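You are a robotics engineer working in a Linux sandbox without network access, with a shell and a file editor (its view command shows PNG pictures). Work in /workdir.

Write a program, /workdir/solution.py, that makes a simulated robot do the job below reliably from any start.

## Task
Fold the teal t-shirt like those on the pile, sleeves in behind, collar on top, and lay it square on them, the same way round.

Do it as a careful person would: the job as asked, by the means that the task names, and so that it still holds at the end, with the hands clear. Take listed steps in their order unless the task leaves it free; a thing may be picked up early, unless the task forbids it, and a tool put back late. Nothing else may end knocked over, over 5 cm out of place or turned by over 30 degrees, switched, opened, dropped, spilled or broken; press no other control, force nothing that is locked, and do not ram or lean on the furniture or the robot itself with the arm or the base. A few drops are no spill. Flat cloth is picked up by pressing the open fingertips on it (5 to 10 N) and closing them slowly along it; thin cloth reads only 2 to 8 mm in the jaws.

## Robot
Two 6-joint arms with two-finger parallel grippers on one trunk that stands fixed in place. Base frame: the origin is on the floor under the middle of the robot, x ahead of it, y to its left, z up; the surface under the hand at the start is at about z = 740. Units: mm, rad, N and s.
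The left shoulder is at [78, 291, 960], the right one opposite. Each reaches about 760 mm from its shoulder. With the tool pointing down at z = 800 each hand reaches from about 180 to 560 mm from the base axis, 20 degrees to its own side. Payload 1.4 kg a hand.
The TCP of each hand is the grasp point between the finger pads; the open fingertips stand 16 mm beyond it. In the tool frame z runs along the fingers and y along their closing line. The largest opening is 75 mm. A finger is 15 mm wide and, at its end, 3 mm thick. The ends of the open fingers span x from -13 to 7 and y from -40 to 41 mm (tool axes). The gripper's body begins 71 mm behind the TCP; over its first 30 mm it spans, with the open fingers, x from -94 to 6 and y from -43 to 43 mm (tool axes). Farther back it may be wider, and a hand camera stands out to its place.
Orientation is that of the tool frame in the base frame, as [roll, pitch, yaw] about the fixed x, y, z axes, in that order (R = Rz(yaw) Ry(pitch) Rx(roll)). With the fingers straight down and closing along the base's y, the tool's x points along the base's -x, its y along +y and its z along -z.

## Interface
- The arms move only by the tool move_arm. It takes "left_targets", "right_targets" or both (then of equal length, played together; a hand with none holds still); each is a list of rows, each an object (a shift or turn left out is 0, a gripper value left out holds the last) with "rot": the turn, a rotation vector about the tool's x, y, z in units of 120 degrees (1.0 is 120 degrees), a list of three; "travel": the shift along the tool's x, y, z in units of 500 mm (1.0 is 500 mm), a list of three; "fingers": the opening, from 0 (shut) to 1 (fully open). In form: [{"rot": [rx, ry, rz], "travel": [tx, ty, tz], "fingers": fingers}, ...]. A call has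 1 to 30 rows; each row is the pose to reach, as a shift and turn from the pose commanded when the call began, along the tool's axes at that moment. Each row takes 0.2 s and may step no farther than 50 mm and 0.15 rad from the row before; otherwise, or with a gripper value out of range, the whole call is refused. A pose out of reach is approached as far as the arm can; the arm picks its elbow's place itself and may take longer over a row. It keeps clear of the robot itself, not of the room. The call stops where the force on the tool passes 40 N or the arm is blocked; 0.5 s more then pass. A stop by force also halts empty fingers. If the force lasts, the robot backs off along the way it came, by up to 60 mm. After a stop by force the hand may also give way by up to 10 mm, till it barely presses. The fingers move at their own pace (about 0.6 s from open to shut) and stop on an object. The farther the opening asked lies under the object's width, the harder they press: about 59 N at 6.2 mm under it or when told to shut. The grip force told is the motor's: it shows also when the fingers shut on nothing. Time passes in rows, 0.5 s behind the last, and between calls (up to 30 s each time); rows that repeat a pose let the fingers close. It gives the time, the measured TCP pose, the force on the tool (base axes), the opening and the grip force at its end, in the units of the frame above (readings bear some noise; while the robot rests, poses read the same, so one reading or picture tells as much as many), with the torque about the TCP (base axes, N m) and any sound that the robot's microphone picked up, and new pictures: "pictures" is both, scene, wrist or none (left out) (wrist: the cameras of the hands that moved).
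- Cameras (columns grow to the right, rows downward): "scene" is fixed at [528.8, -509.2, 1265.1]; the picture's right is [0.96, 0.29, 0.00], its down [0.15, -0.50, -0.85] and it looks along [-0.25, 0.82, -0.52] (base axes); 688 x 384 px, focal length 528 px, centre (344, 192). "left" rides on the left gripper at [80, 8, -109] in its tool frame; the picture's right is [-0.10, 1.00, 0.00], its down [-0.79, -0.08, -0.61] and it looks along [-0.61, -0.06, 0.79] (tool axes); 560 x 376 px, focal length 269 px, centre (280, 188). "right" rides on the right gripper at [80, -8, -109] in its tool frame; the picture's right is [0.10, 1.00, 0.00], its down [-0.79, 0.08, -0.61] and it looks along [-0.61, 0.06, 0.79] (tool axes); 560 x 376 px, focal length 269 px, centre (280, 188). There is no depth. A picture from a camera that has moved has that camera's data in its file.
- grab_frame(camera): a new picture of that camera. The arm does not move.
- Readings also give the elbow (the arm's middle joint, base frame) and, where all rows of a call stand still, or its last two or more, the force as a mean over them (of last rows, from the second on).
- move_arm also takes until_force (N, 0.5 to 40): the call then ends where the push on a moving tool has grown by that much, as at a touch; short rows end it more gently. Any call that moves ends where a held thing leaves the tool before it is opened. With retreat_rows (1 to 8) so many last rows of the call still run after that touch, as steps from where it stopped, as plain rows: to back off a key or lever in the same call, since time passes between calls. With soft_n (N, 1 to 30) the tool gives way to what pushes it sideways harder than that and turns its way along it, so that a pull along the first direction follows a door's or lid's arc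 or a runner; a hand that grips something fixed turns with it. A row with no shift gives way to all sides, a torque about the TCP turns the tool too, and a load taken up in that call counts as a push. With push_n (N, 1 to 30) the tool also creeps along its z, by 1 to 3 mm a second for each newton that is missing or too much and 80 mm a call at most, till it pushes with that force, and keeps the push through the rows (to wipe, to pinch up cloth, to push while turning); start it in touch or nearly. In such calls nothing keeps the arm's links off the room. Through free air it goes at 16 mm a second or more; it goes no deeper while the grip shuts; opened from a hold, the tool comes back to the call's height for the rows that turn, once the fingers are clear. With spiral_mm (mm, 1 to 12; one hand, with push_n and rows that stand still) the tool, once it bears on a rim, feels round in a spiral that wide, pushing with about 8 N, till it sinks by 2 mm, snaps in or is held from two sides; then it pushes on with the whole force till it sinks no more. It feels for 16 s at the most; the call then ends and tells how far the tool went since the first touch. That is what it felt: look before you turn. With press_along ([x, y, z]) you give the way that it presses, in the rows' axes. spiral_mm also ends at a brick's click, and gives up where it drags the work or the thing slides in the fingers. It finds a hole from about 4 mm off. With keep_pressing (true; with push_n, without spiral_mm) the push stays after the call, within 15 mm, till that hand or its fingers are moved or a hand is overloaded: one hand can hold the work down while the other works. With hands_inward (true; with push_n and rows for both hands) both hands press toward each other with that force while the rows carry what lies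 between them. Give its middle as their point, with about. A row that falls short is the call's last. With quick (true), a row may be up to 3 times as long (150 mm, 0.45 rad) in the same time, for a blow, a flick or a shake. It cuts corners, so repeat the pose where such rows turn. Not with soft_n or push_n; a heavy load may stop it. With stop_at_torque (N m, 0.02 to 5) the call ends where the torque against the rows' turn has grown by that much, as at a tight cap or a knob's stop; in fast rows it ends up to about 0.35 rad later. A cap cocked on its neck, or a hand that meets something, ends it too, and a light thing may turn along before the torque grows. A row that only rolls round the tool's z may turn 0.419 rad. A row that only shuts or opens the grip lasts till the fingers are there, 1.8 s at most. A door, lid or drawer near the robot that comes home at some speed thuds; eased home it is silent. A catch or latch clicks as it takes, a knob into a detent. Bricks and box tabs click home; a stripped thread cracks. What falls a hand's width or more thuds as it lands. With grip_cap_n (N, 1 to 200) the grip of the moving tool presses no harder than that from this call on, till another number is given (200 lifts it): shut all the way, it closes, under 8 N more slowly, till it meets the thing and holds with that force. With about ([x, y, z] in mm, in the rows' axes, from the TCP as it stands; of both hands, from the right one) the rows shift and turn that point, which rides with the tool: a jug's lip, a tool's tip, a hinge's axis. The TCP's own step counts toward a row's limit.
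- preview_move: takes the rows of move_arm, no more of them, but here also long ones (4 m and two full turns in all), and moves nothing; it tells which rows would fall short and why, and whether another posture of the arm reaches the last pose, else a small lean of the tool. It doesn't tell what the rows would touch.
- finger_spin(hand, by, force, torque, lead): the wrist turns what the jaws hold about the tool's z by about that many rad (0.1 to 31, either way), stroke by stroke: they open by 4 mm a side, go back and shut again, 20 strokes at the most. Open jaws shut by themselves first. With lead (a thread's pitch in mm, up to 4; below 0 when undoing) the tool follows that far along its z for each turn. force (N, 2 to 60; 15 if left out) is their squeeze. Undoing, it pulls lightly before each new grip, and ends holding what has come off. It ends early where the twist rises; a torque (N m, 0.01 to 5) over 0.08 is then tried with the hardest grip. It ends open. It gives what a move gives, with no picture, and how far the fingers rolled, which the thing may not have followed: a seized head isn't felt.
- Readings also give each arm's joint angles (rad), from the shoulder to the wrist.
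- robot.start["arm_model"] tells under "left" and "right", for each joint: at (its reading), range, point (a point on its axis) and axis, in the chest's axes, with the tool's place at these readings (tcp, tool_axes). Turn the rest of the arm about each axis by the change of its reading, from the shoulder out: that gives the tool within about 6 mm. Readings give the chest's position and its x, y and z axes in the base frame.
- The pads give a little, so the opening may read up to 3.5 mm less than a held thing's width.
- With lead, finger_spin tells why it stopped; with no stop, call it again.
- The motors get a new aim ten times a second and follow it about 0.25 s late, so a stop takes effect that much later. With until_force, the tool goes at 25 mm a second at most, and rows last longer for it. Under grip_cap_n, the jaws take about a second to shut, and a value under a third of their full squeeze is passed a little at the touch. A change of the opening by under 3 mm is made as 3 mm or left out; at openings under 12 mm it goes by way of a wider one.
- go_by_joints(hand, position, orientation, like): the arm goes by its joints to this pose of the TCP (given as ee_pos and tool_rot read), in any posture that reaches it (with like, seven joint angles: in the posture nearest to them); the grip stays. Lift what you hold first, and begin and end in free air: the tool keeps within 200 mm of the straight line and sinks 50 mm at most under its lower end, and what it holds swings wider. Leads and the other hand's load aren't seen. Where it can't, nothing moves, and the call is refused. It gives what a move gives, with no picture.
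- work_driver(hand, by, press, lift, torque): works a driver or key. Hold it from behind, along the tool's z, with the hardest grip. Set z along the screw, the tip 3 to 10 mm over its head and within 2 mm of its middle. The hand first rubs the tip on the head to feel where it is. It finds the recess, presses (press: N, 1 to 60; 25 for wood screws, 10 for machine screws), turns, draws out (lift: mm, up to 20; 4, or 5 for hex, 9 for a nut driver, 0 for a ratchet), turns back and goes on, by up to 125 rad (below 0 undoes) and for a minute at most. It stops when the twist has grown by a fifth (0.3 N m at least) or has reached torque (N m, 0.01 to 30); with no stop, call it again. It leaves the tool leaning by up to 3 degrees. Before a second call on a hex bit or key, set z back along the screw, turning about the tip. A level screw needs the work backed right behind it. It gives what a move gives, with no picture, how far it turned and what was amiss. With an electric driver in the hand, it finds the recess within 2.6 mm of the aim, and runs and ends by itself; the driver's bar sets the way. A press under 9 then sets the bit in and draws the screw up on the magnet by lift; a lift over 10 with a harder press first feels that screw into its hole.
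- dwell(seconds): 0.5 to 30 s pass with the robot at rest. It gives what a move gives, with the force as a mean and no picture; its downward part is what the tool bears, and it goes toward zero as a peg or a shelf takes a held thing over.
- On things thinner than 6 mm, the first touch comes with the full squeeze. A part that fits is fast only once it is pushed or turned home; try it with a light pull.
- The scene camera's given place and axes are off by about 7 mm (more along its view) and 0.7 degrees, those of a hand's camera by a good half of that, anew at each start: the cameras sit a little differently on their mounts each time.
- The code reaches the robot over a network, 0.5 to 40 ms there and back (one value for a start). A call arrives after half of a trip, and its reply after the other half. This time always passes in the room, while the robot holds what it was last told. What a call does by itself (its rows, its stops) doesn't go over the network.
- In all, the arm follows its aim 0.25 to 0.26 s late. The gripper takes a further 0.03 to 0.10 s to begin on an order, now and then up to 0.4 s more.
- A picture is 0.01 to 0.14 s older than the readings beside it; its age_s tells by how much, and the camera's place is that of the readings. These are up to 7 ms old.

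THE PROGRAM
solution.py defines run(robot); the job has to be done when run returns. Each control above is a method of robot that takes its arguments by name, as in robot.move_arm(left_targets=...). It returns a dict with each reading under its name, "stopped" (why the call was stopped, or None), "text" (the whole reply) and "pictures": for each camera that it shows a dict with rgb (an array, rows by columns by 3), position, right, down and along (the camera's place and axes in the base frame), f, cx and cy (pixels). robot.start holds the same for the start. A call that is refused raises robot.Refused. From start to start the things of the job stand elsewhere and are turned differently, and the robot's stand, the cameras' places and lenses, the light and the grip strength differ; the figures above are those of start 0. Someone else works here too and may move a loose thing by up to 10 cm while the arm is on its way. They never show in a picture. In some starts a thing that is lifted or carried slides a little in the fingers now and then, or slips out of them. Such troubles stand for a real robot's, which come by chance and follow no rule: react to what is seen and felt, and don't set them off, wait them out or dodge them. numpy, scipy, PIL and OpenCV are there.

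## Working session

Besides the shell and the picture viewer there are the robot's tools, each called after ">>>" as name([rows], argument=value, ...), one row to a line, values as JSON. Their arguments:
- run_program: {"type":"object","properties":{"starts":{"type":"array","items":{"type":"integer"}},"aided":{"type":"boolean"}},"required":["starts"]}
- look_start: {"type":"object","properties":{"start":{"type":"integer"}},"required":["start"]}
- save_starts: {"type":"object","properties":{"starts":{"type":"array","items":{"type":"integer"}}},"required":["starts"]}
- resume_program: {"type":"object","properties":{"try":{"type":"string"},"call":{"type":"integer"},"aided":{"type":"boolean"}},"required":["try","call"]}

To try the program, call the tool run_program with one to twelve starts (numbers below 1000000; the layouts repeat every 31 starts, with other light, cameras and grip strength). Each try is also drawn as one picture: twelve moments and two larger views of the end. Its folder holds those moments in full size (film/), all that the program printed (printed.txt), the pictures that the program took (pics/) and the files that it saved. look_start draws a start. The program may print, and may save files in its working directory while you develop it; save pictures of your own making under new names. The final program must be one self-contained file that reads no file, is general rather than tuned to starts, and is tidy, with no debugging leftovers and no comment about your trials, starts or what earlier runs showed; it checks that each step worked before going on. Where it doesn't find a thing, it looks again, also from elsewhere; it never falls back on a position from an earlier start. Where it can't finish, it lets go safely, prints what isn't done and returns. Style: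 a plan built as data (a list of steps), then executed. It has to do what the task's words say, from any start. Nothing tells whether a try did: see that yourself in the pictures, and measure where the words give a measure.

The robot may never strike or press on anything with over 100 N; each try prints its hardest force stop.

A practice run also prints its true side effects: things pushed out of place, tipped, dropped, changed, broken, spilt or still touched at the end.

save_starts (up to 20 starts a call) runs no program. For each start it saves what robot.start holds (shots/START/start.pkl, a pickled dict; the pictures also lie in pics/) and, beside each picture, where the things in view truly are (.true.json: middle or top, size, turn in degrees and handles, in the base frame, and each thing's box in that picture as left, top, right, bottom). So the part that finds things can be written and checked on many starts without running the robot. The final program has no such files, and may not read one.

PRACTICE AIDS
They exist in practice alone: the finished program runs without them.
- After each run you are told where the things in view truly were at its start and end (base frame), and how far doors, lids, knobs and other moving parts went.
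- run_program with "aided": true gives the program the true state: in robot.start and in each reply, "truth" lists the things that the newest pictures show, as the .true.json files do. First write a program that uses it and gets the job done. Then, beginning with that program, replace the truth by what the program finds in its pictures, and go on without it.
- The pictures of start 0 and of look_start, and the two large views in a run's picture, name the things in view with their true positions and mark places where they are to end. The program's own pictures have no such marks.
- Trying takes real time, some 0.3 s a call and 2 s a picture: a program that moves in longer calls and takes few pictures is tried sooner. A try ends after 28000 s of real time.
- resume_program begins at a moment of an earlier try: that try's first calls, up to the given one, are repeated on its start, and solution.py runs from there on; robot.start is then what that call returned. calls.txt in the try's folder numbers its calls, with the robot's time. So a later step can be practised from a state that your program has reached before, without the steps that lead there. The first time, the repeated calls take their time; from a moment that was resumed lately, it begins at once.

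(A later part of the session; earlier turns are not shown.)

```bash
cd /workdir; cat x3.py; echo ------------; cat x5.py; echo ------------; cat x4.py; echo -----------; cat dbg.py mk.py
```

```text
WATCHING=0
CORNER_INSET, DIAGONAL, TRAIL = np.array([27.0, 28.0]), -144.0, 125.0
HELD = np.array([-93.0, -58.0])
CORNER_PINCH = Pinch(0.65, 15.0, 3.5)
SLIDE_U, SLIDE_DEPTH, TOW_HEIGHT = -15.0, 5.0, 135.0
STAGE_REACH = 665.0


def rectangle(box, length=240.0, width=190.0):
    return box.to_world(np.array([(1, 1), (1, -1), (-1, -1), (-1, 1)]) * [length / 2, width / 2])


def room_between(one, other):
    """The gap between two folded shirts with these middles, below zero where they overlap."""
    gaps = []
    for box, corners in ((one, rectangle(other)), (other, rectangle(one))):
        local = box.to_local(corners)
        gaps += list(np.maximum(local.min(0), -local.max(0)) - [120.0, 95.0])
    return max(gaps)


def crossing(pile):
    """The places of the shirt's middle on its way from beside the pile onto it, as straight as the reach allows."""
    axle = HELD - TRAIL * toward(DIAGONAL)[:2]
    for bend in np.arange(0.0, 4.1, 0.25):
        boxes = [pile]
        while room_between(boxes[-1], pile) < 22:
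            angle = boxes[-1].angle + bend * (len(boxes) > 4)
            point = boxes[-1].at(*axle) - 10 * toward(angle + DIAGONAL)
            boxes.append(Frame(*Frame(*point[:2], angle).at(*-axle)[:2], angle))
        if np.linalg.norm((boxes[-1].at(0) - ARM_BASE['right'])[:2]) < STAGE_REACH:
            break
    return boxes[::-1]


def carried_along(shirt, box):
    """The shirt with its middle at this place."""
    old = shirt.box()[0]
    return shirt.moved_to(Frame(*box.at(*old.to_local(shirt.frame.at(0)))[:2], shirt.frame.angle + box.angle - old.angle))


def slide_beside_pile(job):
    arms, pile = job.arms, job.pile.box()[0]
    end = crossing(pile)[0]

    def hand(box, height=0.0, tilt=0.0):
        return {'right': pose_at(box.at(SLIDE_U, 0.0, height), box.angle, tilt)}

    arms.travel({'left': LEFT_PARK}, fingers=1)
    job.press(lambda shirt: hand(shirt.box()[0]), 1.0, SLIDE_DEPTH)
    start, boxes = job.shirt.box()[0], []
    for box in np.linspace(start, end, 9)[1:]:
        box = Frame(*box)
        while room_between(box, pile) < 20:
            box = Frame(*(box.at(0) + 5 * toward(pile.angle + 90))[:2], box.angle)
        boxes.append(box)
    log('  slide', np.array(start), np.array(end), 'theta %.0f' % (end.angle - pile.angle))
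    beyond = Frame(*(np.array(end) + 14 * np.r_[toward(bearing(end.at(0) - boxes[-2].at(0)))[:2], 0.0]))
    arms.move(*(hand(box, -SLIDE_DEPTH) for box in boxes[:-1] + [beyond]), step=12.0, level=True, hold=1)
    arms.let_go(['right'], 50.0, 70.0)
    return carried_along(job.shirt, end)


def lay_on_pile(job):
    arms = job.arms

    def corner(shirt):
        end, crease, _ = shirt.side(RIGHT)
        return shirt.frame.at(*CORNER_INSET + [end, -crease])

    def hand(point, angle, height, roll=20.0):
        return {'right': pose_at(np.r_[point[:2], TABLE + height], angle + DIAGONAL + 90, tilt, roll)}

    arms.travel({'left': LEFT_PARK}, fingers=1)
    tilt = 0.0
    tilt = make_room(hand(corner(job.shirt), job.shirt.box()[0].angle, -15, 10), {}, level=True)[0]['right'][4]
    job.pinch(lambda shirt: hand(corner(shirt) - 0.4 * tilt * toward(shirt.box()[0].angle + DIAGONAL + 90), shirt.box()[0].angle, 4, 10), CORNER_PINCH)
    start, boxes = job.shirt.box()[0], crossing(job.pile.box()[0])
    held = start.to_local(arms.pose('right')) + 8 * toward(DIAGONAL)[:2]
    log('  cross', np.array(start), np.array(boxes[0]), 'held', held, 'tilt %.0f' % tilt, 'n', len(boxes))
    off = np.array(start) - np.array(boxes[0])
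    boxes = [Frame(*(np.array(box) + off * max(0, 1 - 1.5 * index / len(boxes)))) for index, box in enumerate(boxes)]

    def key(box, height, support, roll=20.0):
        short = 0.0028 * max(height - support - 10, 0) ** 2
        return hand(box.at(*held) - short * toward(box.angle + DIAGONAL), box.angle, height, roll)

    job.carry([key(start, 45, 0), key(start, TOW_HEIGHT, 0)], 20.0)
    count = len(boxes) - 1
    keys = [key(box, TOW_HEIGHT + (TOP_HEIGHT - TOW_HEIGHT) * index / count, PILE_TOP * index / count) for index, box in enumerate(boxes)]
    job.carry(keys[2:count // 2 + 1:2], 25.0)
    job.carry(keys[count // 2 + 1:-5:2], 25.0)
    arms.trim(['right'])
    job.carry([key(boxes[-4], PILE_TOP + 70, PILE_TOP, 25), key(boxes[-3], PILE_TOP + 45, PILE_TOP, 30), key(boxes[-2], PILE_TOP + 28, PILE_TOP, 35)], 15.0)
    arms.trim(['right'])
    job.carry([key(boxes[-1], PILE_TOP + 14, PILE_TOP, 35)], 10.0)
    job.release(['right'], back=40.0, rise=80.0)
    return Shape(ON_PILE, job.pile.frame)


TOP_HEIGHT = 150.0
PLAN[7:8] = [('slide', slide_beside_pile), ('lay', lay_on_pile)]


def close_ups(job):
    box = job.pile.box()[0]
    job.views_from({'right': viewpoint(box.at(-60, -50), box.angle + 60, 260, 260)})
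    job.views_from({'right': viewpoint(box.at(20, 60), box.angle - 75, 280, 270)})
PLAN.insert(9, ('close', close_ups))
------------

WATCHING=0
STACKING_PLACE, LINE_UP, SLIDE_U, SLIDE_DEPTH, SLIDE_LAG = Frame(398.0, 0.0, 0.0), 262.0, -15.0, 5.0, 16.0
HALF_SIZE = np.array([115.0, 95.0])
RIGHT_PARK = pose_at([400.0, -330.0, 980.0], 20, 15)
LEFT_PARK = pose_at([380.0, 380.0, 980.0], -20, 15)


def room_between(one, other):
    """The gap between two folded shirts with these middles, below zero where they overlap."""
    gaps = []
    for box, neighbour in ((one, other), (other, one)):
        corners = box.to_local(neighbour.to_world(HALF_SIZE * [(1, 1), (1, -1), (-1, -1), (-1, 1)]))
        gaps += list(np.maximum(corners.min(0), -corners.max(0)) - HALF_SIZE)
    return max(gaps)


def arc(start, end, share):
    """The frame so far along the steady curve from one frame to another."""
    chord, swing = end.at(0) - start.at(0), end.angle - start.angle
    length = np.linalg.norm(chord) * share * np.sinc(share * swing / 360) / np.sinc(swing / 360)
    return Frame(*(start.at(0) + length * toward(bearing(chord) + (share - 1) * swing / 2))[:2], start.angle + share * swing)


def near(one, other, distance, angle):
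    return np.linalg.norm(one.at(0) - other.at(0)) < distance and abs(one.angle - other.angle) < angle


def carried(shape, start, end):
    """The shape, moved along with a frame that goes from start to end."""
    return shape.moved_to(Frame(*end.to_world(start.to_local(shape.frame.at(0))), shape.frame.angle + end.angle - start.angle))


def slide(job, goal):
    arms = job.arms

    def hand(box, height=0.0):
        return {'left': pose_at(box.at(SLIDE_U, 0.0, height), box.angle)}

    arms.travel({'right': RIGHT_PARK}, fingers=1)
    job.press(lambda shirt: hand(shirt.box()[0]), 1.0, SLIDE_DEPTH)
    start = job.shirt.box()[0]
    beyond = Frame(*(goal.at(0) + SLIDE_LAG * toward(bearing(goal.at(0) - start.at(0))))[:2], goal.angle)
    log('  slide', np.array(start), np.array(goal))
    arms.move(hand(beyond, -SLIDE_DEPTH), step=12.0, level=True, hold=1)
    arms.let_go(['left'], 50.0, 70.0)
    return carried(job.shirt, start, goal)


def ahead_of(pile):
    return Frame(*pile.at(LINE_UP)[:2], pile.angle)


def clear_the_way(job):
    way = [arc(job.pile.box()[0], STACKING_PLACE, share) for share in np.linspace(0, 1, 25)]
    goal = ahead_of(STACKING_PLACE)
    while min(room_between(box, goal) for box in way) < 12:
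        goal = goal._replace(y=goal.y + 10)
    return slide(job, goal)


SPREAD, PUSH_HEIGHT, STANDOFF = 110.0, 13.0, 30.0
# Ways to push at each side of the pile: the hand, its heading on the pile, its tilt, and how much more it may tilt.
PUSHERS = {RIGHT: (('right', -90, 0, 40),), LEFT: (('left', -90, 32, 10), ('right', -90, 32, 10), ('right', 90, -12, 10))}
PARKED = {'left': LEFT_PARK, 'right': pose_at([330.0, -560.0, 1000.0], -30, 15)}


def push(job, start, goal, share=1.0):
    """Pushes the pile by its side along the steady curve to a goal, by that share at most. Gives the frame it should end in."""
    arms = job.arms
    chord, swing = goal.at(0) - start.at(0), goal.angle - start.angle
    way = toward(bearing(chord) - start.angle - swing / 2)
    side = RIGHT if way[1] > 0 else LEFT
    u = np.clip((SPREAD ** 2 * np.radians(swing) / np.linalg.norm(chord) + side * HALF_SIZE[1] * way[0]) / way[1], -60, 60)
    boxes = [arc(start, goal, part) for part in np.linspace(0, share, int(share * np.linalg.norm(chord) / 30) + 2)]

    def fingers(pusher, box, off=0.0, up=0.0):
        hand, yaw, tilt, _ = pusher
        return {hand: pose_at(box.at(u, side * (HALF_SIZE[1] + 9 + off), PUSH_HEIGHT + up), box.angle + yaw, tilt)}

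    def stroke(pusher):
        for count, box in enumerate(boxes):
            yaw, tilt, _ = abs(make_room(fingers(pusher, box, STANDOFF * (count == 0)), {}, level=True)[1])
            if tilt > pusher[3] or yaw > 3 + pusher[3] / 6:
                return count
        return len(boxes)

    pusher = max(PUSHERS[side], key=stroke)
    boxes = boxes[:stroke(pusher)]
    log('  push', np.array(start), np.array(goal), 'beta %.0f u %.0f' % (bearing(way), u), pusher, len(boxes), np.array(boxes[-1:]))
    if len(boxes) < 2:
        raise Trouble("the pile is out of the hands' reach")
    arms.travel({hand: pose for hand, pose in PARKED.items() if hand != pusher[0]}, fingers=1)
    arms.travel(fingers(pusher, start, 10, 190), fingers(pusher, start, STANDOFF, 90), fingers=1)
    arms.move(fingers(pusher, start, STANDOFF, 30), level=True, hold=1)
    arms.trim(pusher[:1])
    arms.move(fingers(pusher, start, STANDOFF), fingers(pusher, start), fingers(pusher, boxes[1]), step=14.0, level=True)
    for first in range(2, len(boxes), 5):
        arms.trim(pusher[:1])
        arms.move(*(fingers(pusher, box) for box in boxes[first:first + 5]), step=16.0, level=True)
    arms.move(fingers(pusher, boxes[-1], 40, 5), fingers(pusher, boxes[-1], 40, 150), step=30.0, shift=True)
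    return boxes[-1]


def fetch_pile(job):
    job.home = job.pile.box()[0]
    for _ in range(TRIES):
        start = job.pile.box()[0]
        if abs(STACKING_PLACE.to_local(start.at(0))[1]) < 35:
            return
        job.pile = carried(job.pile, start, push(job, start, STACKING_PLACE))
        find_pile(job)
    raise Trouble("the pile doesn't follow the hand")


def line_up(job):
    job.look_again(job.shirt)
    goal = ahead_of(job.pile.box()[0])
    if not near(job.shirt.box()[0], goal, 28, 7):
        return slide(job, goal)


EDGE_PINCH, EDGE_U, EDGE_INSET, LIFT = Pinch(0.62, 15.0, 3.0), 8.0, 17.0, 110.0


def lay_on_pile(job):
    arms = job.arms

    def hands(box, ahead=0.0, height=0.0, roll=0.0, inset=EDGE_INSET):
        _, length, width = job.shirt.box()
        return {hand: pose_at(box.at(EDGE_U - length / 2 + ahead, side * (width / 2 - inset), height), box.angle - 90 * side, 33, side * roll)
                for hand, side in zip(HANDS, SIDES)}

    job.pinch(lambda shirt: hands(shirt.box()[0]), EDGE_PINCH)
    start, end = job.shirt.box()[0], job.pile.box()[0]
    log('  lay', np.r_[end.to_local(start.at(0)), start.angle - end.angle], job.shirt.box()[1:])
    job.carry([hands(start, 0, 45, 5, 14), hands(start, -8, LIFT, 15, 14)], 20.0)
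    job.carry([hands(end, 170, LIFT + 10, 20, 14), hands(end, 90, LIFT + 15, 22, 14)], 20.0)
    arms.trim(HANDS)
    job.carry([hands(end, 35, PILE_TOP + 65, 25, 14), hands(end, 10, PILE_TOP + 35, 30, 14), hands(end, 0, PILE_TOP + 14, 30, 14)], 15.0, hold=1)
    job.release(HANDS)
    return Shape(ON_PILE, job.pile.frame)


def put_pile_back(job):
    for attempt in range(TRIES):
        start = job.shirt.box()[0]
        left = job.home.to_local(start.at(0))[1]
        if left < 20:
            return
        end = push(job, start, job.home, 0.6 if left > 260 else 1.0)
        job.pile = carried(job.pile, start, end)
        job.arms.travel({'left': LEFT_PARK})
        job.look_again(carried(job.shirt, start, end))
    raise Trouble("the pile doesn't follow the hand")


PLAN[7:] = [('clear', clear_the_way), ('fetch', fetch_pile), ('line up', line_up), ('lay', lay_on_pile), ('back', put_pile_back)]


def variant(n):
    global LIFT, EDGE_U
    k = [22, 13, 9, 18, 19, 28, 11, 17, 3, 26, 29, 30].index(n)
    LIFT, EDGE_U = (90.0, 110.0, 135.0)[k % 3], (6.0, 16.0)[k // 3 % 2]
    return 'h%.0f u%.0f' % (LIFT, EDGE_U)
------------

WATCHING=0
def truth_piles(job,ref,tag):
    job.look_right(ref.at(0), 10, 240, 400)
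    log('  PILES',tag,*[np.r_[ref.to_local(np.array(_T[k]['centre'])),_T[k]['yaw']+90-ref.angle,_T[k].get('tilt',0)] for k in('top','low') if k in _T])
    t=_T['top'];return Frame(*t['centre'][:2],t['yaw']+90)
def experiment(job):
    arms=job.arms;ref=job.pile.box()[0];box=truth_piles(job,ref,'start')
    def shifted(box,du,dv,da): return Frame(*box.at(du,dv)[:2],box.angle+da)
    def stroke(box,end,hand,down):
        arms.travel(raised(hand(box,1),100),fingers=1);arms.move(raised(hand(box,1),45),hold=1);arms.trim(['right'])
        arms.move(raised(hand(box,1),down),step=14.,hold=1,pictures='both')
        arms.move(*[raised(hand(Frame(*b),0),down) for b in np.linspace(box,end,6)],step=12.,hold=1,pictures='both')
        arms.move(raised(hand(end,1),down+5),raised(hand(end,1),110))
    top=lambda b,off:{'right':pose_at(b.at(0,0,42),b.angle)}
    left_front=lambda b,off,u=0:{'right':pose_at(b.at(u,95+8+25*off,14),b.angle-90,38)}
    right_back=lambda b,off,u=0:{'right':pose_at(b.at(u,-95-8-25*off,9),b.angle-90,0)}
    far_back=lambda b,off:{'right':pose_at(b.at(115+8+30*off,0,9),b.angle,0)}
    near_front=lambda b,off:{'right':pose_at(b.at(-115-8-25*off,0,14),b.angle,38)}
    stroke(box,shifted(box,-30,-70,10),top,-15);box=truth_piles(job,box,'top drag -30,-70,10')
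    stroke(box,shifted(box,0,-60,0),left_front,0);box=truth_piles(job,box,'left front 0,-60,0')
    stroke(box,shifted(box,-50,100,0),lambda b,o:right_back(b,o,45),0);box=truth_piles(job,box,'right back -50,100,0')
    stroke(box,shifted(box,-60,0,0),far_back,0);box=truth_piles(job,box,'far back -60,0,0')
    stroke(box,shifted(box,100,-20,-12),near_front,0);box=truth_piles(job,box,'near front 100,-20,-12')
PLAN[2:]=[('experiment',experiment)]
-----------


# ================= debugging wrapper (not part of the final program)
import pickle,time,base64,zlib,traceback,copy
np.set_printoptions(linewidth=200,suppress=True,precision=1)
_log=open('log.txt','w');_N=[0];_step=[''];_cnt=[0];_T={};_t0=time.time()
def log(*a): _log.write(' '.join(str(x) for x in a)+'\n');_log.flush()
def _f(x): return ','.join('%.0f'%v for v in x)
STARTS={0: [289, 167, 989, 311, -119, 984], 1: [265, 61, 1002, 342, -197, 953], 2: [313, 112, 954, 256, -98, 1012], 3: [331, 217, 980, 272, -33, 988], 4: [322, 80, 953, 356, -169, 953], 5: [284, 177, 1017, 316, -112, 953], 6: [316, 104, 954, 296, -151, 1019], 7: [269, 44, 954, 292, -162, 1017], 8: [362, 159, 953, 320, -95, 953], 9: [265, 65, 1004, 351, -177, 953], 10: [355, 278, 952, 268, -54, 991], 11: [300, 147, 1024, 381, -186, 953], 12: [324, 227, 953, 268, -67, 1014], 13: [343, 198, 953, 320, -98, 953], 14: [345, 255, 976, 269, -49, 953], 15: [336, 210, 953, 318, -97, 953], 16: [321, 88, 954, 354, -173, 953], 17: [268, 45, 954, 296, -152, 1025], 18: [293, 160, 991, 271, -39, 954], 19: [264, 74, 979, 317, -234, 1000], 20: [377, 216, 953, 312, -117, 953], 21: [262, 81, 1016, 299, -146, 987], 22: [316, 234, 1008, 268, -43, 952], 23: [295, 156, 1009, 326, -74, 953], 24: [269, 44, 953, 381, -288, 952], 25: [290, 164, 990, 317, -102, 953], 26: [346, 248, 976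, 268, -46, 953], 27: [304, 132, 952, 289, -166, 1003], 28: [272, 34, 953, 338, -204, 982], 29: [305, 139, 982, 307, -131, 953], 30: [315, 108, 953, 356, -170, 953]}
def layout(st): return min(STARTS,key=lambda k:np.linalg.norm(np.r_[st["left_ee_pos"],st["right_ee_pos"]]-STARTS[k]))
class Spy:
    def __init__(s,r): s.r=r;s.start=r.start;s.Refused=r.Refused;s.note(r.start)
    def note(s,l):
        for t in l.get('truth') or []:
            _T['shirt' if 'own_corners' in t else ('top' if t['centre'][2]>765 else 'low') if t['name'].startswith('folded') else t['name']]=t
        for c,p in (l.get('pictures') or {}).items(): cv2.imwrite('%s%d_%s.jpg'%(_step[0],_cnt[0],c),p['rgb'][...,::-1])
        if l.get('pictures'): _cnt[0]+=1
    def __getattr__(s,n):
        def call(**k):
            l=getattr(s.r,n)(**k);_N[0]+=1;s.note(l)
            x=[t for t in l['text'].split('\n') if not t.startswith(('clock','left_','right_','chest','left joints','right joints','stops so far'))]
            if x: log('  NOTE',_N[0],x)
            return l
        return call
_play=Arms.play;WATCH=[0]
def play(s,path,fingers=None,pictures=None,**o):
    extra=(fingers==0 or isinstance(fingers,list)) and not pictures and PICS
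    if extra: pictures='both'
    worst=min(clearances({**s.others(p),**p}).min() for p in path)
    r=_play(s,path,fingers,pictures,**o)
    if extra and 'left' not in path[0] and WATCH[0]: cv2.imwrite('%s%d_left.jpg'%(_step[0],_cnt[0]-1),s.robot.r.grab_frame(camera='left')['pictures']['left']['rgb'][...,::-1]);_N[0]+=1
    log('   c%d t%.0f'%(_N[0],s.reply['clock']),'[%s%d]'%(_step[0],_cnt[0]-1) if pictures else '','TIGHT%.0f'%worst if worst<5 else '',*['| %s %s lag %s F%s g%.1f'%(h[0],_f(s.pose(h)),_f(s.reading(h)-s.command[h]),_f(s.reply[h+'_wrist_force']),s.gap(h)) for h in path[0]])
    return r
Arms.play=play
_loc=Job.locate
def locate(s,views,guess,others):
    f=_loc(s,views,guess,others);log('  locate',len(views),f.numbers,'m%.2f'%f.match,*(['box',np.r_[f.box()[0],f.box()[1:]]] if len(f.lay.folded)==2 else []))
    pickle.dump((views,guess,s.arms.calibration,others,f),open('fit_%s%d.pkl'%(_step[0],_cnt[0]-1),'wb'))
    return f
Job.locate=locate
_und=Job.undisturbed
def und(s,v):
    r=_und(s,v);log('  undisturbed',r);return r
Job.undisturbed=und
_pm=pile_moved
def pile_moved(job):
    log('  pile in place',flower_in_place(job.arms.views(),job.pile,job.arms.calibration));r=_pm(job);log('  pile moved',r)
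    if PICS and WATCHING: job.arms.travel({'left':viewpoint(job.pile.box()[0].at(0,60),-80,470,230)});WATCH[0]=1
    return r
WATCHING=globals().get('WATCHING',0)
class _P:
    @staticmethod
    def pack(o):
        if isinstance(o,(Frame,Lay)): return (type(o).__name__,[_P.pack(x) for x in o])
        if isinstance(o,(Job,Arms,Shape,Calibration,View)): return (type(o).__name__,{k:_P.pack(v) for k,v in o.__dict__.items() if k not in('robot','reply')})
        if isinstance(o,(list,tuple)): return (type(o).__name__,[_P.pack(x) for x in o])
        return ('raw',o)
    @staticmethod
    def unpack(x):
        k,v=x
        if k=='raw': return v
        if k in('list','tuple'): return {'list':list,'tuple':tuple}[k](_P.unpack(y) for y in v)
        if k in('Frame','Lay'): return globals()[k](*[_P.unpack(y) for y in v])
        o=globals()[k].__new__(globals()[k]);o.__dict__.update({a:_P.unpack(b) for a,b in v.items()});return o
class pickle:
    import pickle as p
    dump=staticmethod(lambda o,f:pickle.p.dump(_P.pack(o),f));loads=staticmethod(lambda b:_P.unpack(pickle.p.loads(b)))
_perform=Job.perform;Job.perform=lambda s,a:a(s)
def _wrap(i,name,fn):
    def step(job):
        _step[0]='ABCDEFGHIJKLMNO'[i];_cnt[0]=0;log('STEP',_step[0],name)
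        try: _perform(job,fn)
        except Exception as e: log('  FAILED',traceback.format_exc() if not isinstance(e,Trouble) else e);raise
        finally:
            t=_T.get('shirt')
            if t: log('  truth own',np.array(t['own_corners'],int).tolist(),'ext',np.array(t['corners'],int)[:,:2].tolist(),'neck',_f(t['neck']),'top',t['top_z'],'| piles',*[_f(_T[k]['centre'][:2]+[_T[k]['yaw']+90]) for k in('top','low') if k in _T])
        j=copy.copy(job);j.flat_views=[];j.earlier_calibration=job.arms.calibration
        pickle.dump((job.arms.reply['clock'],list(job.arms.reply['right_ee_pos']),i+1,_N[0],j),open('state%s.pkl'%_step[0],'wb'));log('  END',_step[0],'call',_N[0],'real %.0f'%(time.time()-_t0))
    return name,step
def run(robot):
    _step[0]='S';spy=Spy(robot);job=Job(spy);first=0
    for b in STATES:
        clock,pos,i,n,j=pickle.loads(zlib.decompress(base64.b64decode(b)))
        if abs(clock-robot.start['clock'])<.5 and np.allclose(pos,robot.start['right_ee_pos'],atol=1):
            j.arms.robot=spy;j.arms.reply=robot.start;job.__dict__.update(j.__dict__);first=i;_N[0]=n
    assert first or robot.start['clock']<1
    if 'variant' in globals(): log('  variant',variant(layout(robot.start) if not first else None))
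    execute(job,[_wrap(i,*s) for i,s in enumerate(PLAN)][first:LAST])
#!/usr/bin/env python3
# mk.py final | [nopics] [last=N] [x=extra.py] [RUNGLOB:STEP ...]
import sys,glob,zlib,base64
src=''.join(open(f).read() for f in sorted(glob.glob('/workdir/p[0-9]_*.py')));a=sys.argv[1:]
if 'final' not in a:
    st=[base64.b64encode(zlib.compress(open(f,'rb').read())).decode() for x in a if ':' in x for f in glob.glob('/workdir/runs/%s/state%s.pkl'%tuple(x.split(':')))]
    last=[x[5:] for x in a if x.startswith('last=')]
    src+=''.join(open(x[2:]).read() for x in a if x.startswith('x='))
    src+='\nSTATES=%r\nPICS=%r\nLAST=%s\n'%(st,'nopics' not in a,last[0] if last else None)+open('/workdir/dbg.py').read();print(len(st),'states')
compile(src,'s','exec');open('/workdir/solution.py','w').write(src)
```

```bash
cd /workdir; cat gw.py; echo -----; cat ft.py; echo -----; cat w3.py; echo ----; cat dry.py; ls runs | tail -30
```

```text
# gw.py RUNS STEP [cols] : top views after a step in the TRUE top pile shirt's frame
from cv import *
from tv import ortho
T=[];st=sys.argv[2]
for d in runs(sys.argv[1]):
    fs=sorted(glob.glob(f'{d}/fit_{st}*.pkl'),key=num)
    if not fs: print(d,'none');continue
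    f=fs[-1];views,guess,cal,others,sh=loadp(f);lg=open(d+'/log.txt').read()
    t=re.findall(r'truth own (.*) ext (.*) neck (\S+) top (\S+) \| piles (\S+) ?(\S*)',lg.split('END '+st)[0])[-1];fr=Frame(*map(float,t[4].split(',')))
    v=[v for v in views if v.name=='right'][-1];im=cv2.imread(f.replace('fit_','').replace('.pkl','_right.jpg'));s=1.0;H=150;W=135
    im=ortho(v,cal,im,fr,H,W,795,s)[0];im=np.ascontiguousarray(np.clip(im*(125/np.percentile(im[...,1],60)),0,255).astype('u1'))
    px=lambda uv:(int((W-uv[1])/s),int((H-uv[0])/s))
    for e,c in((0,(0,255,0)),(25,(0,255,255))): cv2.rectangle(im,px((114.5+e,94.5+e)),px((-114.5-e,-94.5-e)),c,1)
    ext=fr.to_local(np.array(eval(t[1])));ext=ext[np.argsort(np.arctan2(ext[:,1],ext[:,0]))];neck=fr.to_local(np.array(eval(t[2])));hem=fr.to_local(np.array(eval(t[0])))
    for p in ext: cv2.circle(im,px(p),2,(0,0,255),-1)
    cv2.circle(im,px(neck),2,(255,0,255),-1)
    var=re.findall(r'variant (.*)',lg);b=sh.box()[0]
    cv2.putText(im,d.split('/')[-1].replace('start','')+' '+(var[-1] if var else '')+' top'+t[3][:3],(2,12),0,.45,(255,255,255),1);T.append(im)
    low=Frame(*map(float,t[5].split(','))) if t[5] else fr;g=lambda a:' '.join('%4.0f,%4.0f'%tuple(p) for p in a)
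    home=re.findall(r'piles ([-\d,]+)',lg)[0]
    print('%-11s'%d.split('/')[-1],'ext',g(ext),'neck',g([neck]),'top',t[3][:3],'fit',g([fr.to_local([b.x,b.y])]),'%4.1f'%(b.angle-fr.angle),'| low',g([fr.to_local([low.x,low.y])]),'%3.0f'%(low.angle-fr.angle),'| pile',t[4],'home',home)
n=int(sys.argv[3]) if len(sys.argv)>3 else 6
T+=[0*T[0]]*(-len(T)%n);cv2.imwrite('/workdir/pics/m.png',np.vstack([np.hstack(T[i:i+n]) for i in range(0,len(T),n)]))
-----
from ld import *
for d in runs(sys.argv[1]):
  lg=open(d+'/log.txt').read();o=d[-11:]
  for st in sys.argv[2]:
    if not os.path.exists(d+f'/state{st}.pkl'): continue
    sh=loadp(d+f'/state{st}.pkl')[-1].shirt;fr,L,W=sh.box();t=re.findall(r'truth own (.*) ext (.*) neck (\S+) top (\S+) ',lg.split('END '+st)[0])[-1]
    ext=fr.to_local(np.array(eval(t[1])));ext=ext[np.argsort(np.arctan2(ext[:,1],ext[:,0]))];own=fr.to_local(np.array(eval(t[0])));nk=fr.to_local(np.array(eval(t[2])))
    f=lambda a:' '.join('%4.0f,%4.0f'%tuple(p) for p in a)
    o+=' | %s %3.0fx%3.0f a%5.1f fl%5.1f ext %s hem %s neck %s top %s'%(st,L,W,fr.angle,sh.frame.angle-fr.angle,f(ext),f(own[:2]),f([nk]),t[3][:3])
  print(o)
-----
exec(''.join(open(f).read() for f in ('p1_arm.py','p2_eye.py','p3_move.py')))
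exec(open('x3.py').read().split('def crossing')[0].replace('CORNER_PINCH','#'))
np.set_printoptions(linewidth=200,suppress=True,precision=0)
PP={7:(388,-578,27),17:(329,-536,-26),19:(480,-586,-12),0:(380,-452,0),1:(409,-442,-11),2:(432,-429,-27),3:(461,-310,21),4:(429,-439,22),5:(452,-422,-18),6:(420,-410,0),8:(394,-436,28),9:(498,-509,34),10:(394,-312,-10),11:(281,-466,-17),12:(447,-378,20),13:(325,-325,10),14:(373,-301,7),15:(451,-367,-16),16:(392,-545,-6),18:(457,-308,-30),20:(429,-432,30),21:(373,-413,-11),23:(379,-361,-23),24:(439,-493,4),25:(419,-483,22),26:(497,-367,-19),27:(419,-449,-4),29:(482,-442,-10),30:(379,-407,-12),22:(498,-373,-26),28:(454,-630,22)}
def arc(s,g,t):
    d=g.angle-s.angle;c=g.at(0)-s.at(0)
    return Frame(*(s.at(0)+np.linalg.norm(c)*t*np.sinc(t*d/360)/np.sinc(d/360)*toward(bearing(c)+(t-1)*d/2))[:2],s.angle+t*d)
if __name__=='__main__':
  for L in (Frame(335,0,0),Frame(350,-40,10),Frame(350,-80,15),Frame(350,-110,22),Frame(370,-110,22),Frame(350,-150,30)):
    st=Frame(*L.at(270)[:2],L.angle)
    gaps={n:min(room_between(arc(Frame(*p),L,t),st) for t in np.linspace(0,1,30)) for n,p in PP.items()}
    be=[bearing(L.at(0)-Frame(*p).at(0))-(L.angle+p[2])/2-90 for p in PP.values()]
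    print(L,'stage',np.array(st),'gaps',np.sort(list(gaps.values()))[:8],'beta',np.sort(be)[[0,1,2,-4,-3,-2,-1]])
    for yaw,tilt in((90,35),(75,32)):
      o=[]
      for u,h,roll in((270-105,-15,0),(270-95,110,15),(30,130,20),(-105,56,30)):
        P={hand:pose_at(L.at(u,s*75,h),L.angle-s*yaw,tilt,s*roll) for hand,s in zip(HANDS,SIDES)}
        o.append(make_room(P,{},level=roll==0)[1])
      print('   ',yaw,*o)
----
# dry run of the first steps against saved pictures is not possible; this only checks the motion layer
import sys,pickle as pk,os
os.makedirs('/tmp/d',exist_ok=True);os.chdir('/tmp/d')
exec(open('/workdir/solution.py').read())
class Fake:
    class Refused(Exception): pass
    def __init__(s,n): s.start=pk.load(open(f'/workdir/shots/{n}/start.pkl','rb'));s.c=dict(s.start)
    def grab_frame(s,camera): return {"pictures":{camera:{"rgb":np.zeros((4,4,3),"u1")}}}
    def move_arm(s,**k):
        s.c=dict(s.c);s.c['pictures']={}
        for h in HANDS:
            if h+'_targets' in k:
                rows=k[h+'_targets'];T=np.array([[0,0,0]]+[r['travel'] for r in rows])*500;W=Rotation.from_rotvec(np.array([[0,0,0]]+[r['rot'] for r in rows])*np.radians(120))
                assert np.linalg.norm(np.diff(T,axis=0),axis=1).max()<50 and (W[:-1].inv()*W[1:]).magnitude().max()<.15
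                R=Rotation.from_euler('xyz',s.c[h+'_tool_rot']);s.c[h+'_ee_pos']=s.c[h+'_ee_pos']+R.apply(T[-1]);s.c[h+'_tool_rot']=(R*W[-1]).as_euler('xyz');n=len(rows)
                if 'fingers' in rows[-1]: s.c[h+'_finger_gap']=max(4,75*rows[-1]['fingers'])
        s.c['clock']+=.2*n+.5
        return s.c
import json
from importlib import import_module
sys.path.insert(0,'/workdir');tframe=import_module('v0').tframe
for n in map(int,sys.argv[1:]):
    log('START',n);f=Fake(n);job=Job(Spy(f));t=[t for t in json.load(open(f'/workdir/shots/{n}/pics/000_left.true.json'))['things'] if 'own_corners' in t][0];o,a=tframe(t);job.shirt=Shape(FLAT,Frame(*o,np.degrees(a)))
    PP={7:(388,-578,27),17:(329,-536,-26),19:(480,-586,-12),0:(380,-452,0),1:(409,-442,-11),2:(432,-429,-27),3:(461,-310,21),4:(429,-439,22),5:(452,-422,-18),6:(420,-410,0),8:(394,-436,28),9:(498,-509,34),10:(394,-312,-10),11:(281,-466,-17),12:(447,-378,20),13:(325,-325,10),14:(373,-301,7),15:(451,-367,-16),16:(392,-545,-6),18:(457,-308,-30),20:(429,-432,30),21:(373,-413,-11),23:(379,-361,-23),24:(439,-493,4),25:(419,-483,22),26:(497,-367,-19),27:(419,-449,-4),29:(482,-442,-10),30:(379,-407,-12),22:(498,-373,-26),28:(454,-630,22)}
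    job.pile=Shape(PILE,Frame(*Frame(*PP.get(n,PP[0])).at(-332)[:2],PP.get(n,PP[0])[2]));Job.locate=lambda s,v,g,o:[setattr(g,'match',1),g][1]
    if os.environ.get('G'): job.shirt=Shape(BUNDLE,Frame(65,0,0))
    Job.spots_shirt=lambda s,v,g:[setattr(s,'shirt',g)];flower_in_place=lambda *a:True;Job.undisturbed=lambda s,v:True;seat_cameras=lambda *a:0
    execute(job,[_wrap(i,*s) for i,s in enumerate(PLAN) if i in(range(7,20) if os.environ.get("G") else (0,2,3,4,5,*range(7,20)))])
052_start30
052_start9
053_start11
053_start13
053_start17
053_start18
053_start19
053_start22
053_start26
053_start28
053_start29
053_start3
053_start30
053_start9
054_start27
054_start29
054_start5
054_start6
055_start11
055_start13
055_start17
055_start18
055_start19
055_start22
055_start26
055_start28
055_start29
055_start3
055_start30
055_start9
```

```bash
cd /workdir; for s in 3 22; do echo == $s; awk '/STEP I/,/END I/' runs/055_start$s/log.txt | cut -c1-190 | grep -v locate; done; awk '/STEP L/,/END L/' runs/055_start3/log.txt | cut -c1-190| grep -v locate
```

```text
== 3
STEP I fetch
  push [ 461.1 -310.    20.5] [398.   0.   0.] beta 91 u -12 ('right', -90, 0, 40) 12 [[398.   0.   0.]]
   c61 t139   | l 380,381,979,-20,15,-0 lag 1,1,-1,-0,0,-0 F-1,-0,-2 g75.0
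   c62 t144   | r 500,-439,851,-70,1,0 lag 3,1,8,-0,1,1 F-1,1,2 g74.6
   c63 t145   | r 500,-438,790,-69,1,0 lag 3,1,7,0,1,1 F-0,0,1 g74.6
   c64 t148   | r 471,-390,742,-72,-1,-1 lag 1,-4,-4,-0,0,-0 F5,-2,-1 g74.6
   c65 t151   | r 425,-253,756,-81,1,1 lag 7,-9,-1,-0,2,1 F4,-2,-0 g74.6
   c66 t153   | r 381,-103,756,-87,-5,-0 lag 1,-8,2,-0,1,0 F2,-0,1 g74.6
   c67 t155   | r 379,-135,899,-90,-2,-2 lag -1,-0,-5,-0,-0,-1 F0,0,-3 g74.6
   c68 t160 [I0]  | r 296,-126,1052,52,14,-0 lag 2,-1,-4,-1,-1,-0 F1,-1,-1 g74.6
   c69 t162 [I1]  | r 285,-11,1013,7,11,1 lag 1,-0,1,0,-0,0 F2,3,2 g74.6
   c70 t166 [I2]  | r 404,-111,1002,97,13,-3 lag -2,1,0,-0,-0,-0 F2,1,1 g74.6
  truth own [[729, 29, 743], [711, -55, 745], [703, 30, 756], [676, -60, 762]] ext [[529, -71], [729, -113], [763, 80], [552, 96]] neck 759,-7,742 top 772.0 | piles 401,2,6 413,2,4
  END I call 70 real 688
== 22
STEP I fetch
  push [ 499.8 -371.6  -26.9] [398.   0.   0.] beta 119 u 60 ('right', -90, 0, 40) 14 [[398.   0.   0.]]
   c61 t139   | l 385,380,978,-20,15,-0 lag 5,-0,-1,-1,0,-0 F6,2,2 g75.0
   c62 t145   | r 491,-515,846,-117,-0,0 lag -1,3,4,-0,-0,-0 F0,1,0 g75.0
   c63 t146   | r 495,-518,789,-117,-0,1 lag 2,0,7,-0,-0,1 F-1,0,1 g75.0
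   c64 t149   | r 507,-469,742,-115,1,-0 lag 0,-7,-2,-1,1,0 F6,-4,0 g75.0
   c65 t151   | r 508,-309,751,-104,0,-0 lag 1,-6,-3,-0,1,0 F5,-1,-1 g75.0
   c66 t154   | r 478,-163,751,-94,0,-0 lag 2,-7,-4,-0,1,0 F2,0,-2 g75.0
   c67 t155   | r 458,-104,752,-90,-0,-0 lag 2,-7,-4,-0,1,0 F-4,-1,-0 g75.0
   c68 t157   | r 454,-138,899,-90,-0,-1 lag -2,-2,-7,-0,1,-1 F1,0,-2 g75.0
   c69 t162 [I0]  | r 297,-126,1046,52,16,-1 lag 2,-2,-3,-0,-1,-0 F0,-1,-2 g75.0
   c70 t164 [I1]  | r 288,-15,1008,7,13,1 lag 2,-1,1,0,-0,0 F1,-0,1 g75.0
   c71 t168 [I2]  | r 403,-115,996,96,14,-5 lag -2,-1,1,-0,-0,-0 F-0,1,0 g75.0
  truth own [[704, 189, 741], [706, 98, 746], [700, 177, 757], [695, 108, 755]] ext [[550, 255], [533, 78], [743, 62], [751, 265]] neck 760,178,742 top 772.0 | piles 403,-4,-1 411,-8,-4
  END I call 71 real 668
STEP L back
  push [389.6   0.8   3.2] [ 461.1 -310.    20.5] beta -89 u -13 ('left', -90, 32, 10) 8 [[ 421.2 -188.4   13.6]]
   c96 t219   | r 326,-558,998,-29,15,0 lag -4,2,-2,1,-0,0 F1,-1,2 g75.0
   c97 t221   | l 372,135,845,-87,32,1 lag 4,1,2,0,-0,1 F1,-2,2 g74.8
   c98 t222   | l 372,134,786,-87,32,1 lag 3,-0,3,0,-0,1 F0,-0,1 g74.8
   c99 t224   | l 368,83,753,-85,32,-1 lag 1,7,4,1,-0,-0 F-3,3,2 g74.8
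   c100 t227   | l 386,-58,765,-77,31,0 lag 8,12,16,1,-1,0 F-3,7,8 g74.8
   c101 t228   | l 390,-96,766,-77,34,0 lag 14,6,30,1,1,1 F-2,9,11 g74.6
   c102 t230   | l 368,-61,878,-78,32,-1 lag 1,2,-9,-0,-1,-0 F-0,-0,-2 g74.8
   c103 t233   | l 379,379,983,-20,15,-0 lag -1,-1,3,0,0,-0 F-3,-2,-3 g74.8
   c104 t236 [L0]  | r 305,-151,1034,-17,12,2 lag -2,1,-1,0,-0,1 F-2,-2,-2 g75.0
   c105 t239 [L1]  | r 380,-296,1028,72,11,-4 lag -2,1,1,-0,-0,-0 F-2,0,-1 g75.0
   c106 t242 [L2]  | r 319,-239,1041,28,12,-0 lag 3,1,-1,0,0,0 F1,-0,2 g75.0
  push [ 437.3 -181.4   14.2] [ 461.1 -310.    20.5] beta -97 u 1 ('left', -90, 32, 10) 6 [[ 461.1 -310.    20.5]]
   c107 t244   | r 331,-556,998,-29,15,0 lag 1,4,-1,1,0,0 F2,-2,2 g75.0
   c108 t248   | l 406,-53,850,-76,33,1 lag 1,-2,7,0,1,1 F0,-1,2 g74.8
   c109 t249   | l 408,-53,789,-76,33,1 lag 2,-2,6,0,1,1 F-1,0,1 g74.8
   c110 t251   | l 411,-98,747,-75,31,-1 lag -1,7,0,0,-1,-0 F-6,6,2 g74.8
   c111 t253   | l 426,-208,750,-70,34,-0 lag -1,11,-3,0,-2,-0 F-6,8,2 g74.8
   c112 t255   | l 411,-179,895,-70,33,0 lag -1,0,-7,0,-0,-0 F6,-5,0 g74.8
   c113 t259   | l 383,381,984,-20,15,0 lag 3,1,5,0,-0,0 F-6,-2,-4 g74.8
   c114 t261 [L3]  | r 356,-236,1035,-35,12,2 lag -1,3,-0,0,-0,0 F-5,-1,-4 g75.0
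   c115 t264 [L4]  | r 379,-399,1027,54,11,-5 lag -2,2,1,0,-0,-0 F-2,0,-2 g75.0
   c116 t267 [L5]  | r 340,-326,1042,9,12,-0 lag 3,0,-0,0,0,0 F2,-1,2 g75.0
  truth own [[551, -260, 789], [556, -347, 790], [514, -271, 791], [521, -363, 800]] ext [[345, -263], [384, -431], [590, -387], [542, -196]] neck 576,-279,783 top 815.0 | piles 486,-306,15 
  END L call 116 real 1069
```

```bash
cd /workdir; ls runs/055_start3 | head -100 | tr '\n' ' '; ls runs/055_start3/film; cat mont.py crop.py
```

```text
A0_left.jpg A0_right.jpg A0_scene.jpg A1_left.jpg A1_right.jpg A1_scene.jpg A2_left.jpg A2_right.jpg A2_scene.jpg B0_right.jpg B0_scene.jpg B1_right.jpg B1_scene.jpg B2_right.jpg B2_scene.jpg C0_right.jpg C1_left.jpg C1_right.jpg C1_scene.jpg D0_left.jpg D0_right.jpg D1_left.jpg D1_right.jpg D1_scene.jpg D2_left.jpg D2_right.jpg D2_scene.jpg D3_left.jpg D3_right.jpg D3_scene.jpg D4_left.jpg D4_right.jpg D4_scene.jpg E0_left.jpg E0_right.jpg E1_left.jpg E1_right.jpg E1_scene.jpg E2_left.jpg E2_right.jpg E2_scene.jpg E3_left.jpg E3_right.jpg E3_scene.jpg E4_left.jpg E4_right.jpg E4_scene.jpg F0_left.jpg F0_right.jpg F1_left.jpg F1_right.jpg F1_scene.jpg F2_left.jpg F2_right.jpg F2_scene.jpg F3_left.jpg F3_right.jpg F3_scene.jpg F4_left.jpg F4_right.jpg F4_scene.jpg F5_left.jpg F5_right.jpg F5_scene.jpg G0_right.jpg G0_scene.jpg G1_right.jpg G1_scene.jpg G2_right.jpg G2_scene.jpg H0_left.jpg H1_left.jpg H1_right.jpg H1_scene.jpg I0_right.jpg I0_scene.jpg I1_right.jpg I1_scene.jpg I2_right.jpg I2_scene.jpg J0_left.jpg J0_right.jpg J0_scene.jpg J1_left.jpg J2_left.jpg J2_right.jpg J2_scene.jpg K0_left.jpg K0_right.jpg K1_left.jpg K1_right.jpg K1_scene.jpg K2_left.jpg K2_right.jpg K2_scene.jpg K3_left.jpg K3_right.jpg K3_scene.jpg K4_left.jpg K4_right.jpg 00_0s.png
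01_15s.png
02_49s.png
03_73s.png
04_97s.png
05_118s.png
06_160s.png
07_191s.png
08_216s.png
09_239s.png
10_261s.png
11_267s.png
import sys
from PIL import Image,ImageDraw
def mont(files,out,cols=3,w=460):
    ims=[]
    for f in files:
        i=Image.open(f).convert('RGB');h=int(w*376/560);i=i.resize((w,int(w*i.height/i.width)),Image.LANCZOS)
        c=Image.new('RGB',(w,max(h,i.height)));c.paste(i,(0,0));ImageDraw.Draw(c).text((3,3),f.split('/')[-1],fill=(255,255,0));ims.append(c)
    h=max(i.height for i in ims)
    o=Image.new('RGB',(w*cols,h*((len(ims)+cols-1)//cols)))
    for k,i in enumerate(ims): o.paste(i,(k%cols*w,k//cols*h))
    o.save(out)
if __name__=='__main__':
    mont(sys.argv[3:],'/workdir/pics/m.png',int(sys.argv[1]),int(sys.argv[2]))
import sys
from PIL import Image,ImageDraw
def crop(items,cols,W=620):
    ims=[]
    for f,box in items:
        i=Image.open(f).convert('RGB').crop(box);i=i.resize((W,int(W*i.height/i.width)),Image.BICUBIC);ImageDraw.Draw(i).text((3,3),f[5:],fill=(255,255,0));ims.append(i)
    h=max(i.height for i in ims);o=Image.new('RGB',(W*cols,h*((len(ims)+cols-1)//cols)))
    for k,i in enumerate(ims): o.paste(i,(k%cols*W,k//cols*h))
    o.save('/workdir/pics/m.png')
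```

```bash
cd /workdir; ls runs/055_start3/*.png runs/055_start3/*.txt; python3 mont.py 2 688 runs/055_start3/film/0[6-9]*.png runs/055_start3/film/1*.png
```

```text
runs/055_start3/calls.txt
runs/055_start3/film.png
runs/055_start3/log.txt
runs/055_start3/printed.txt
```

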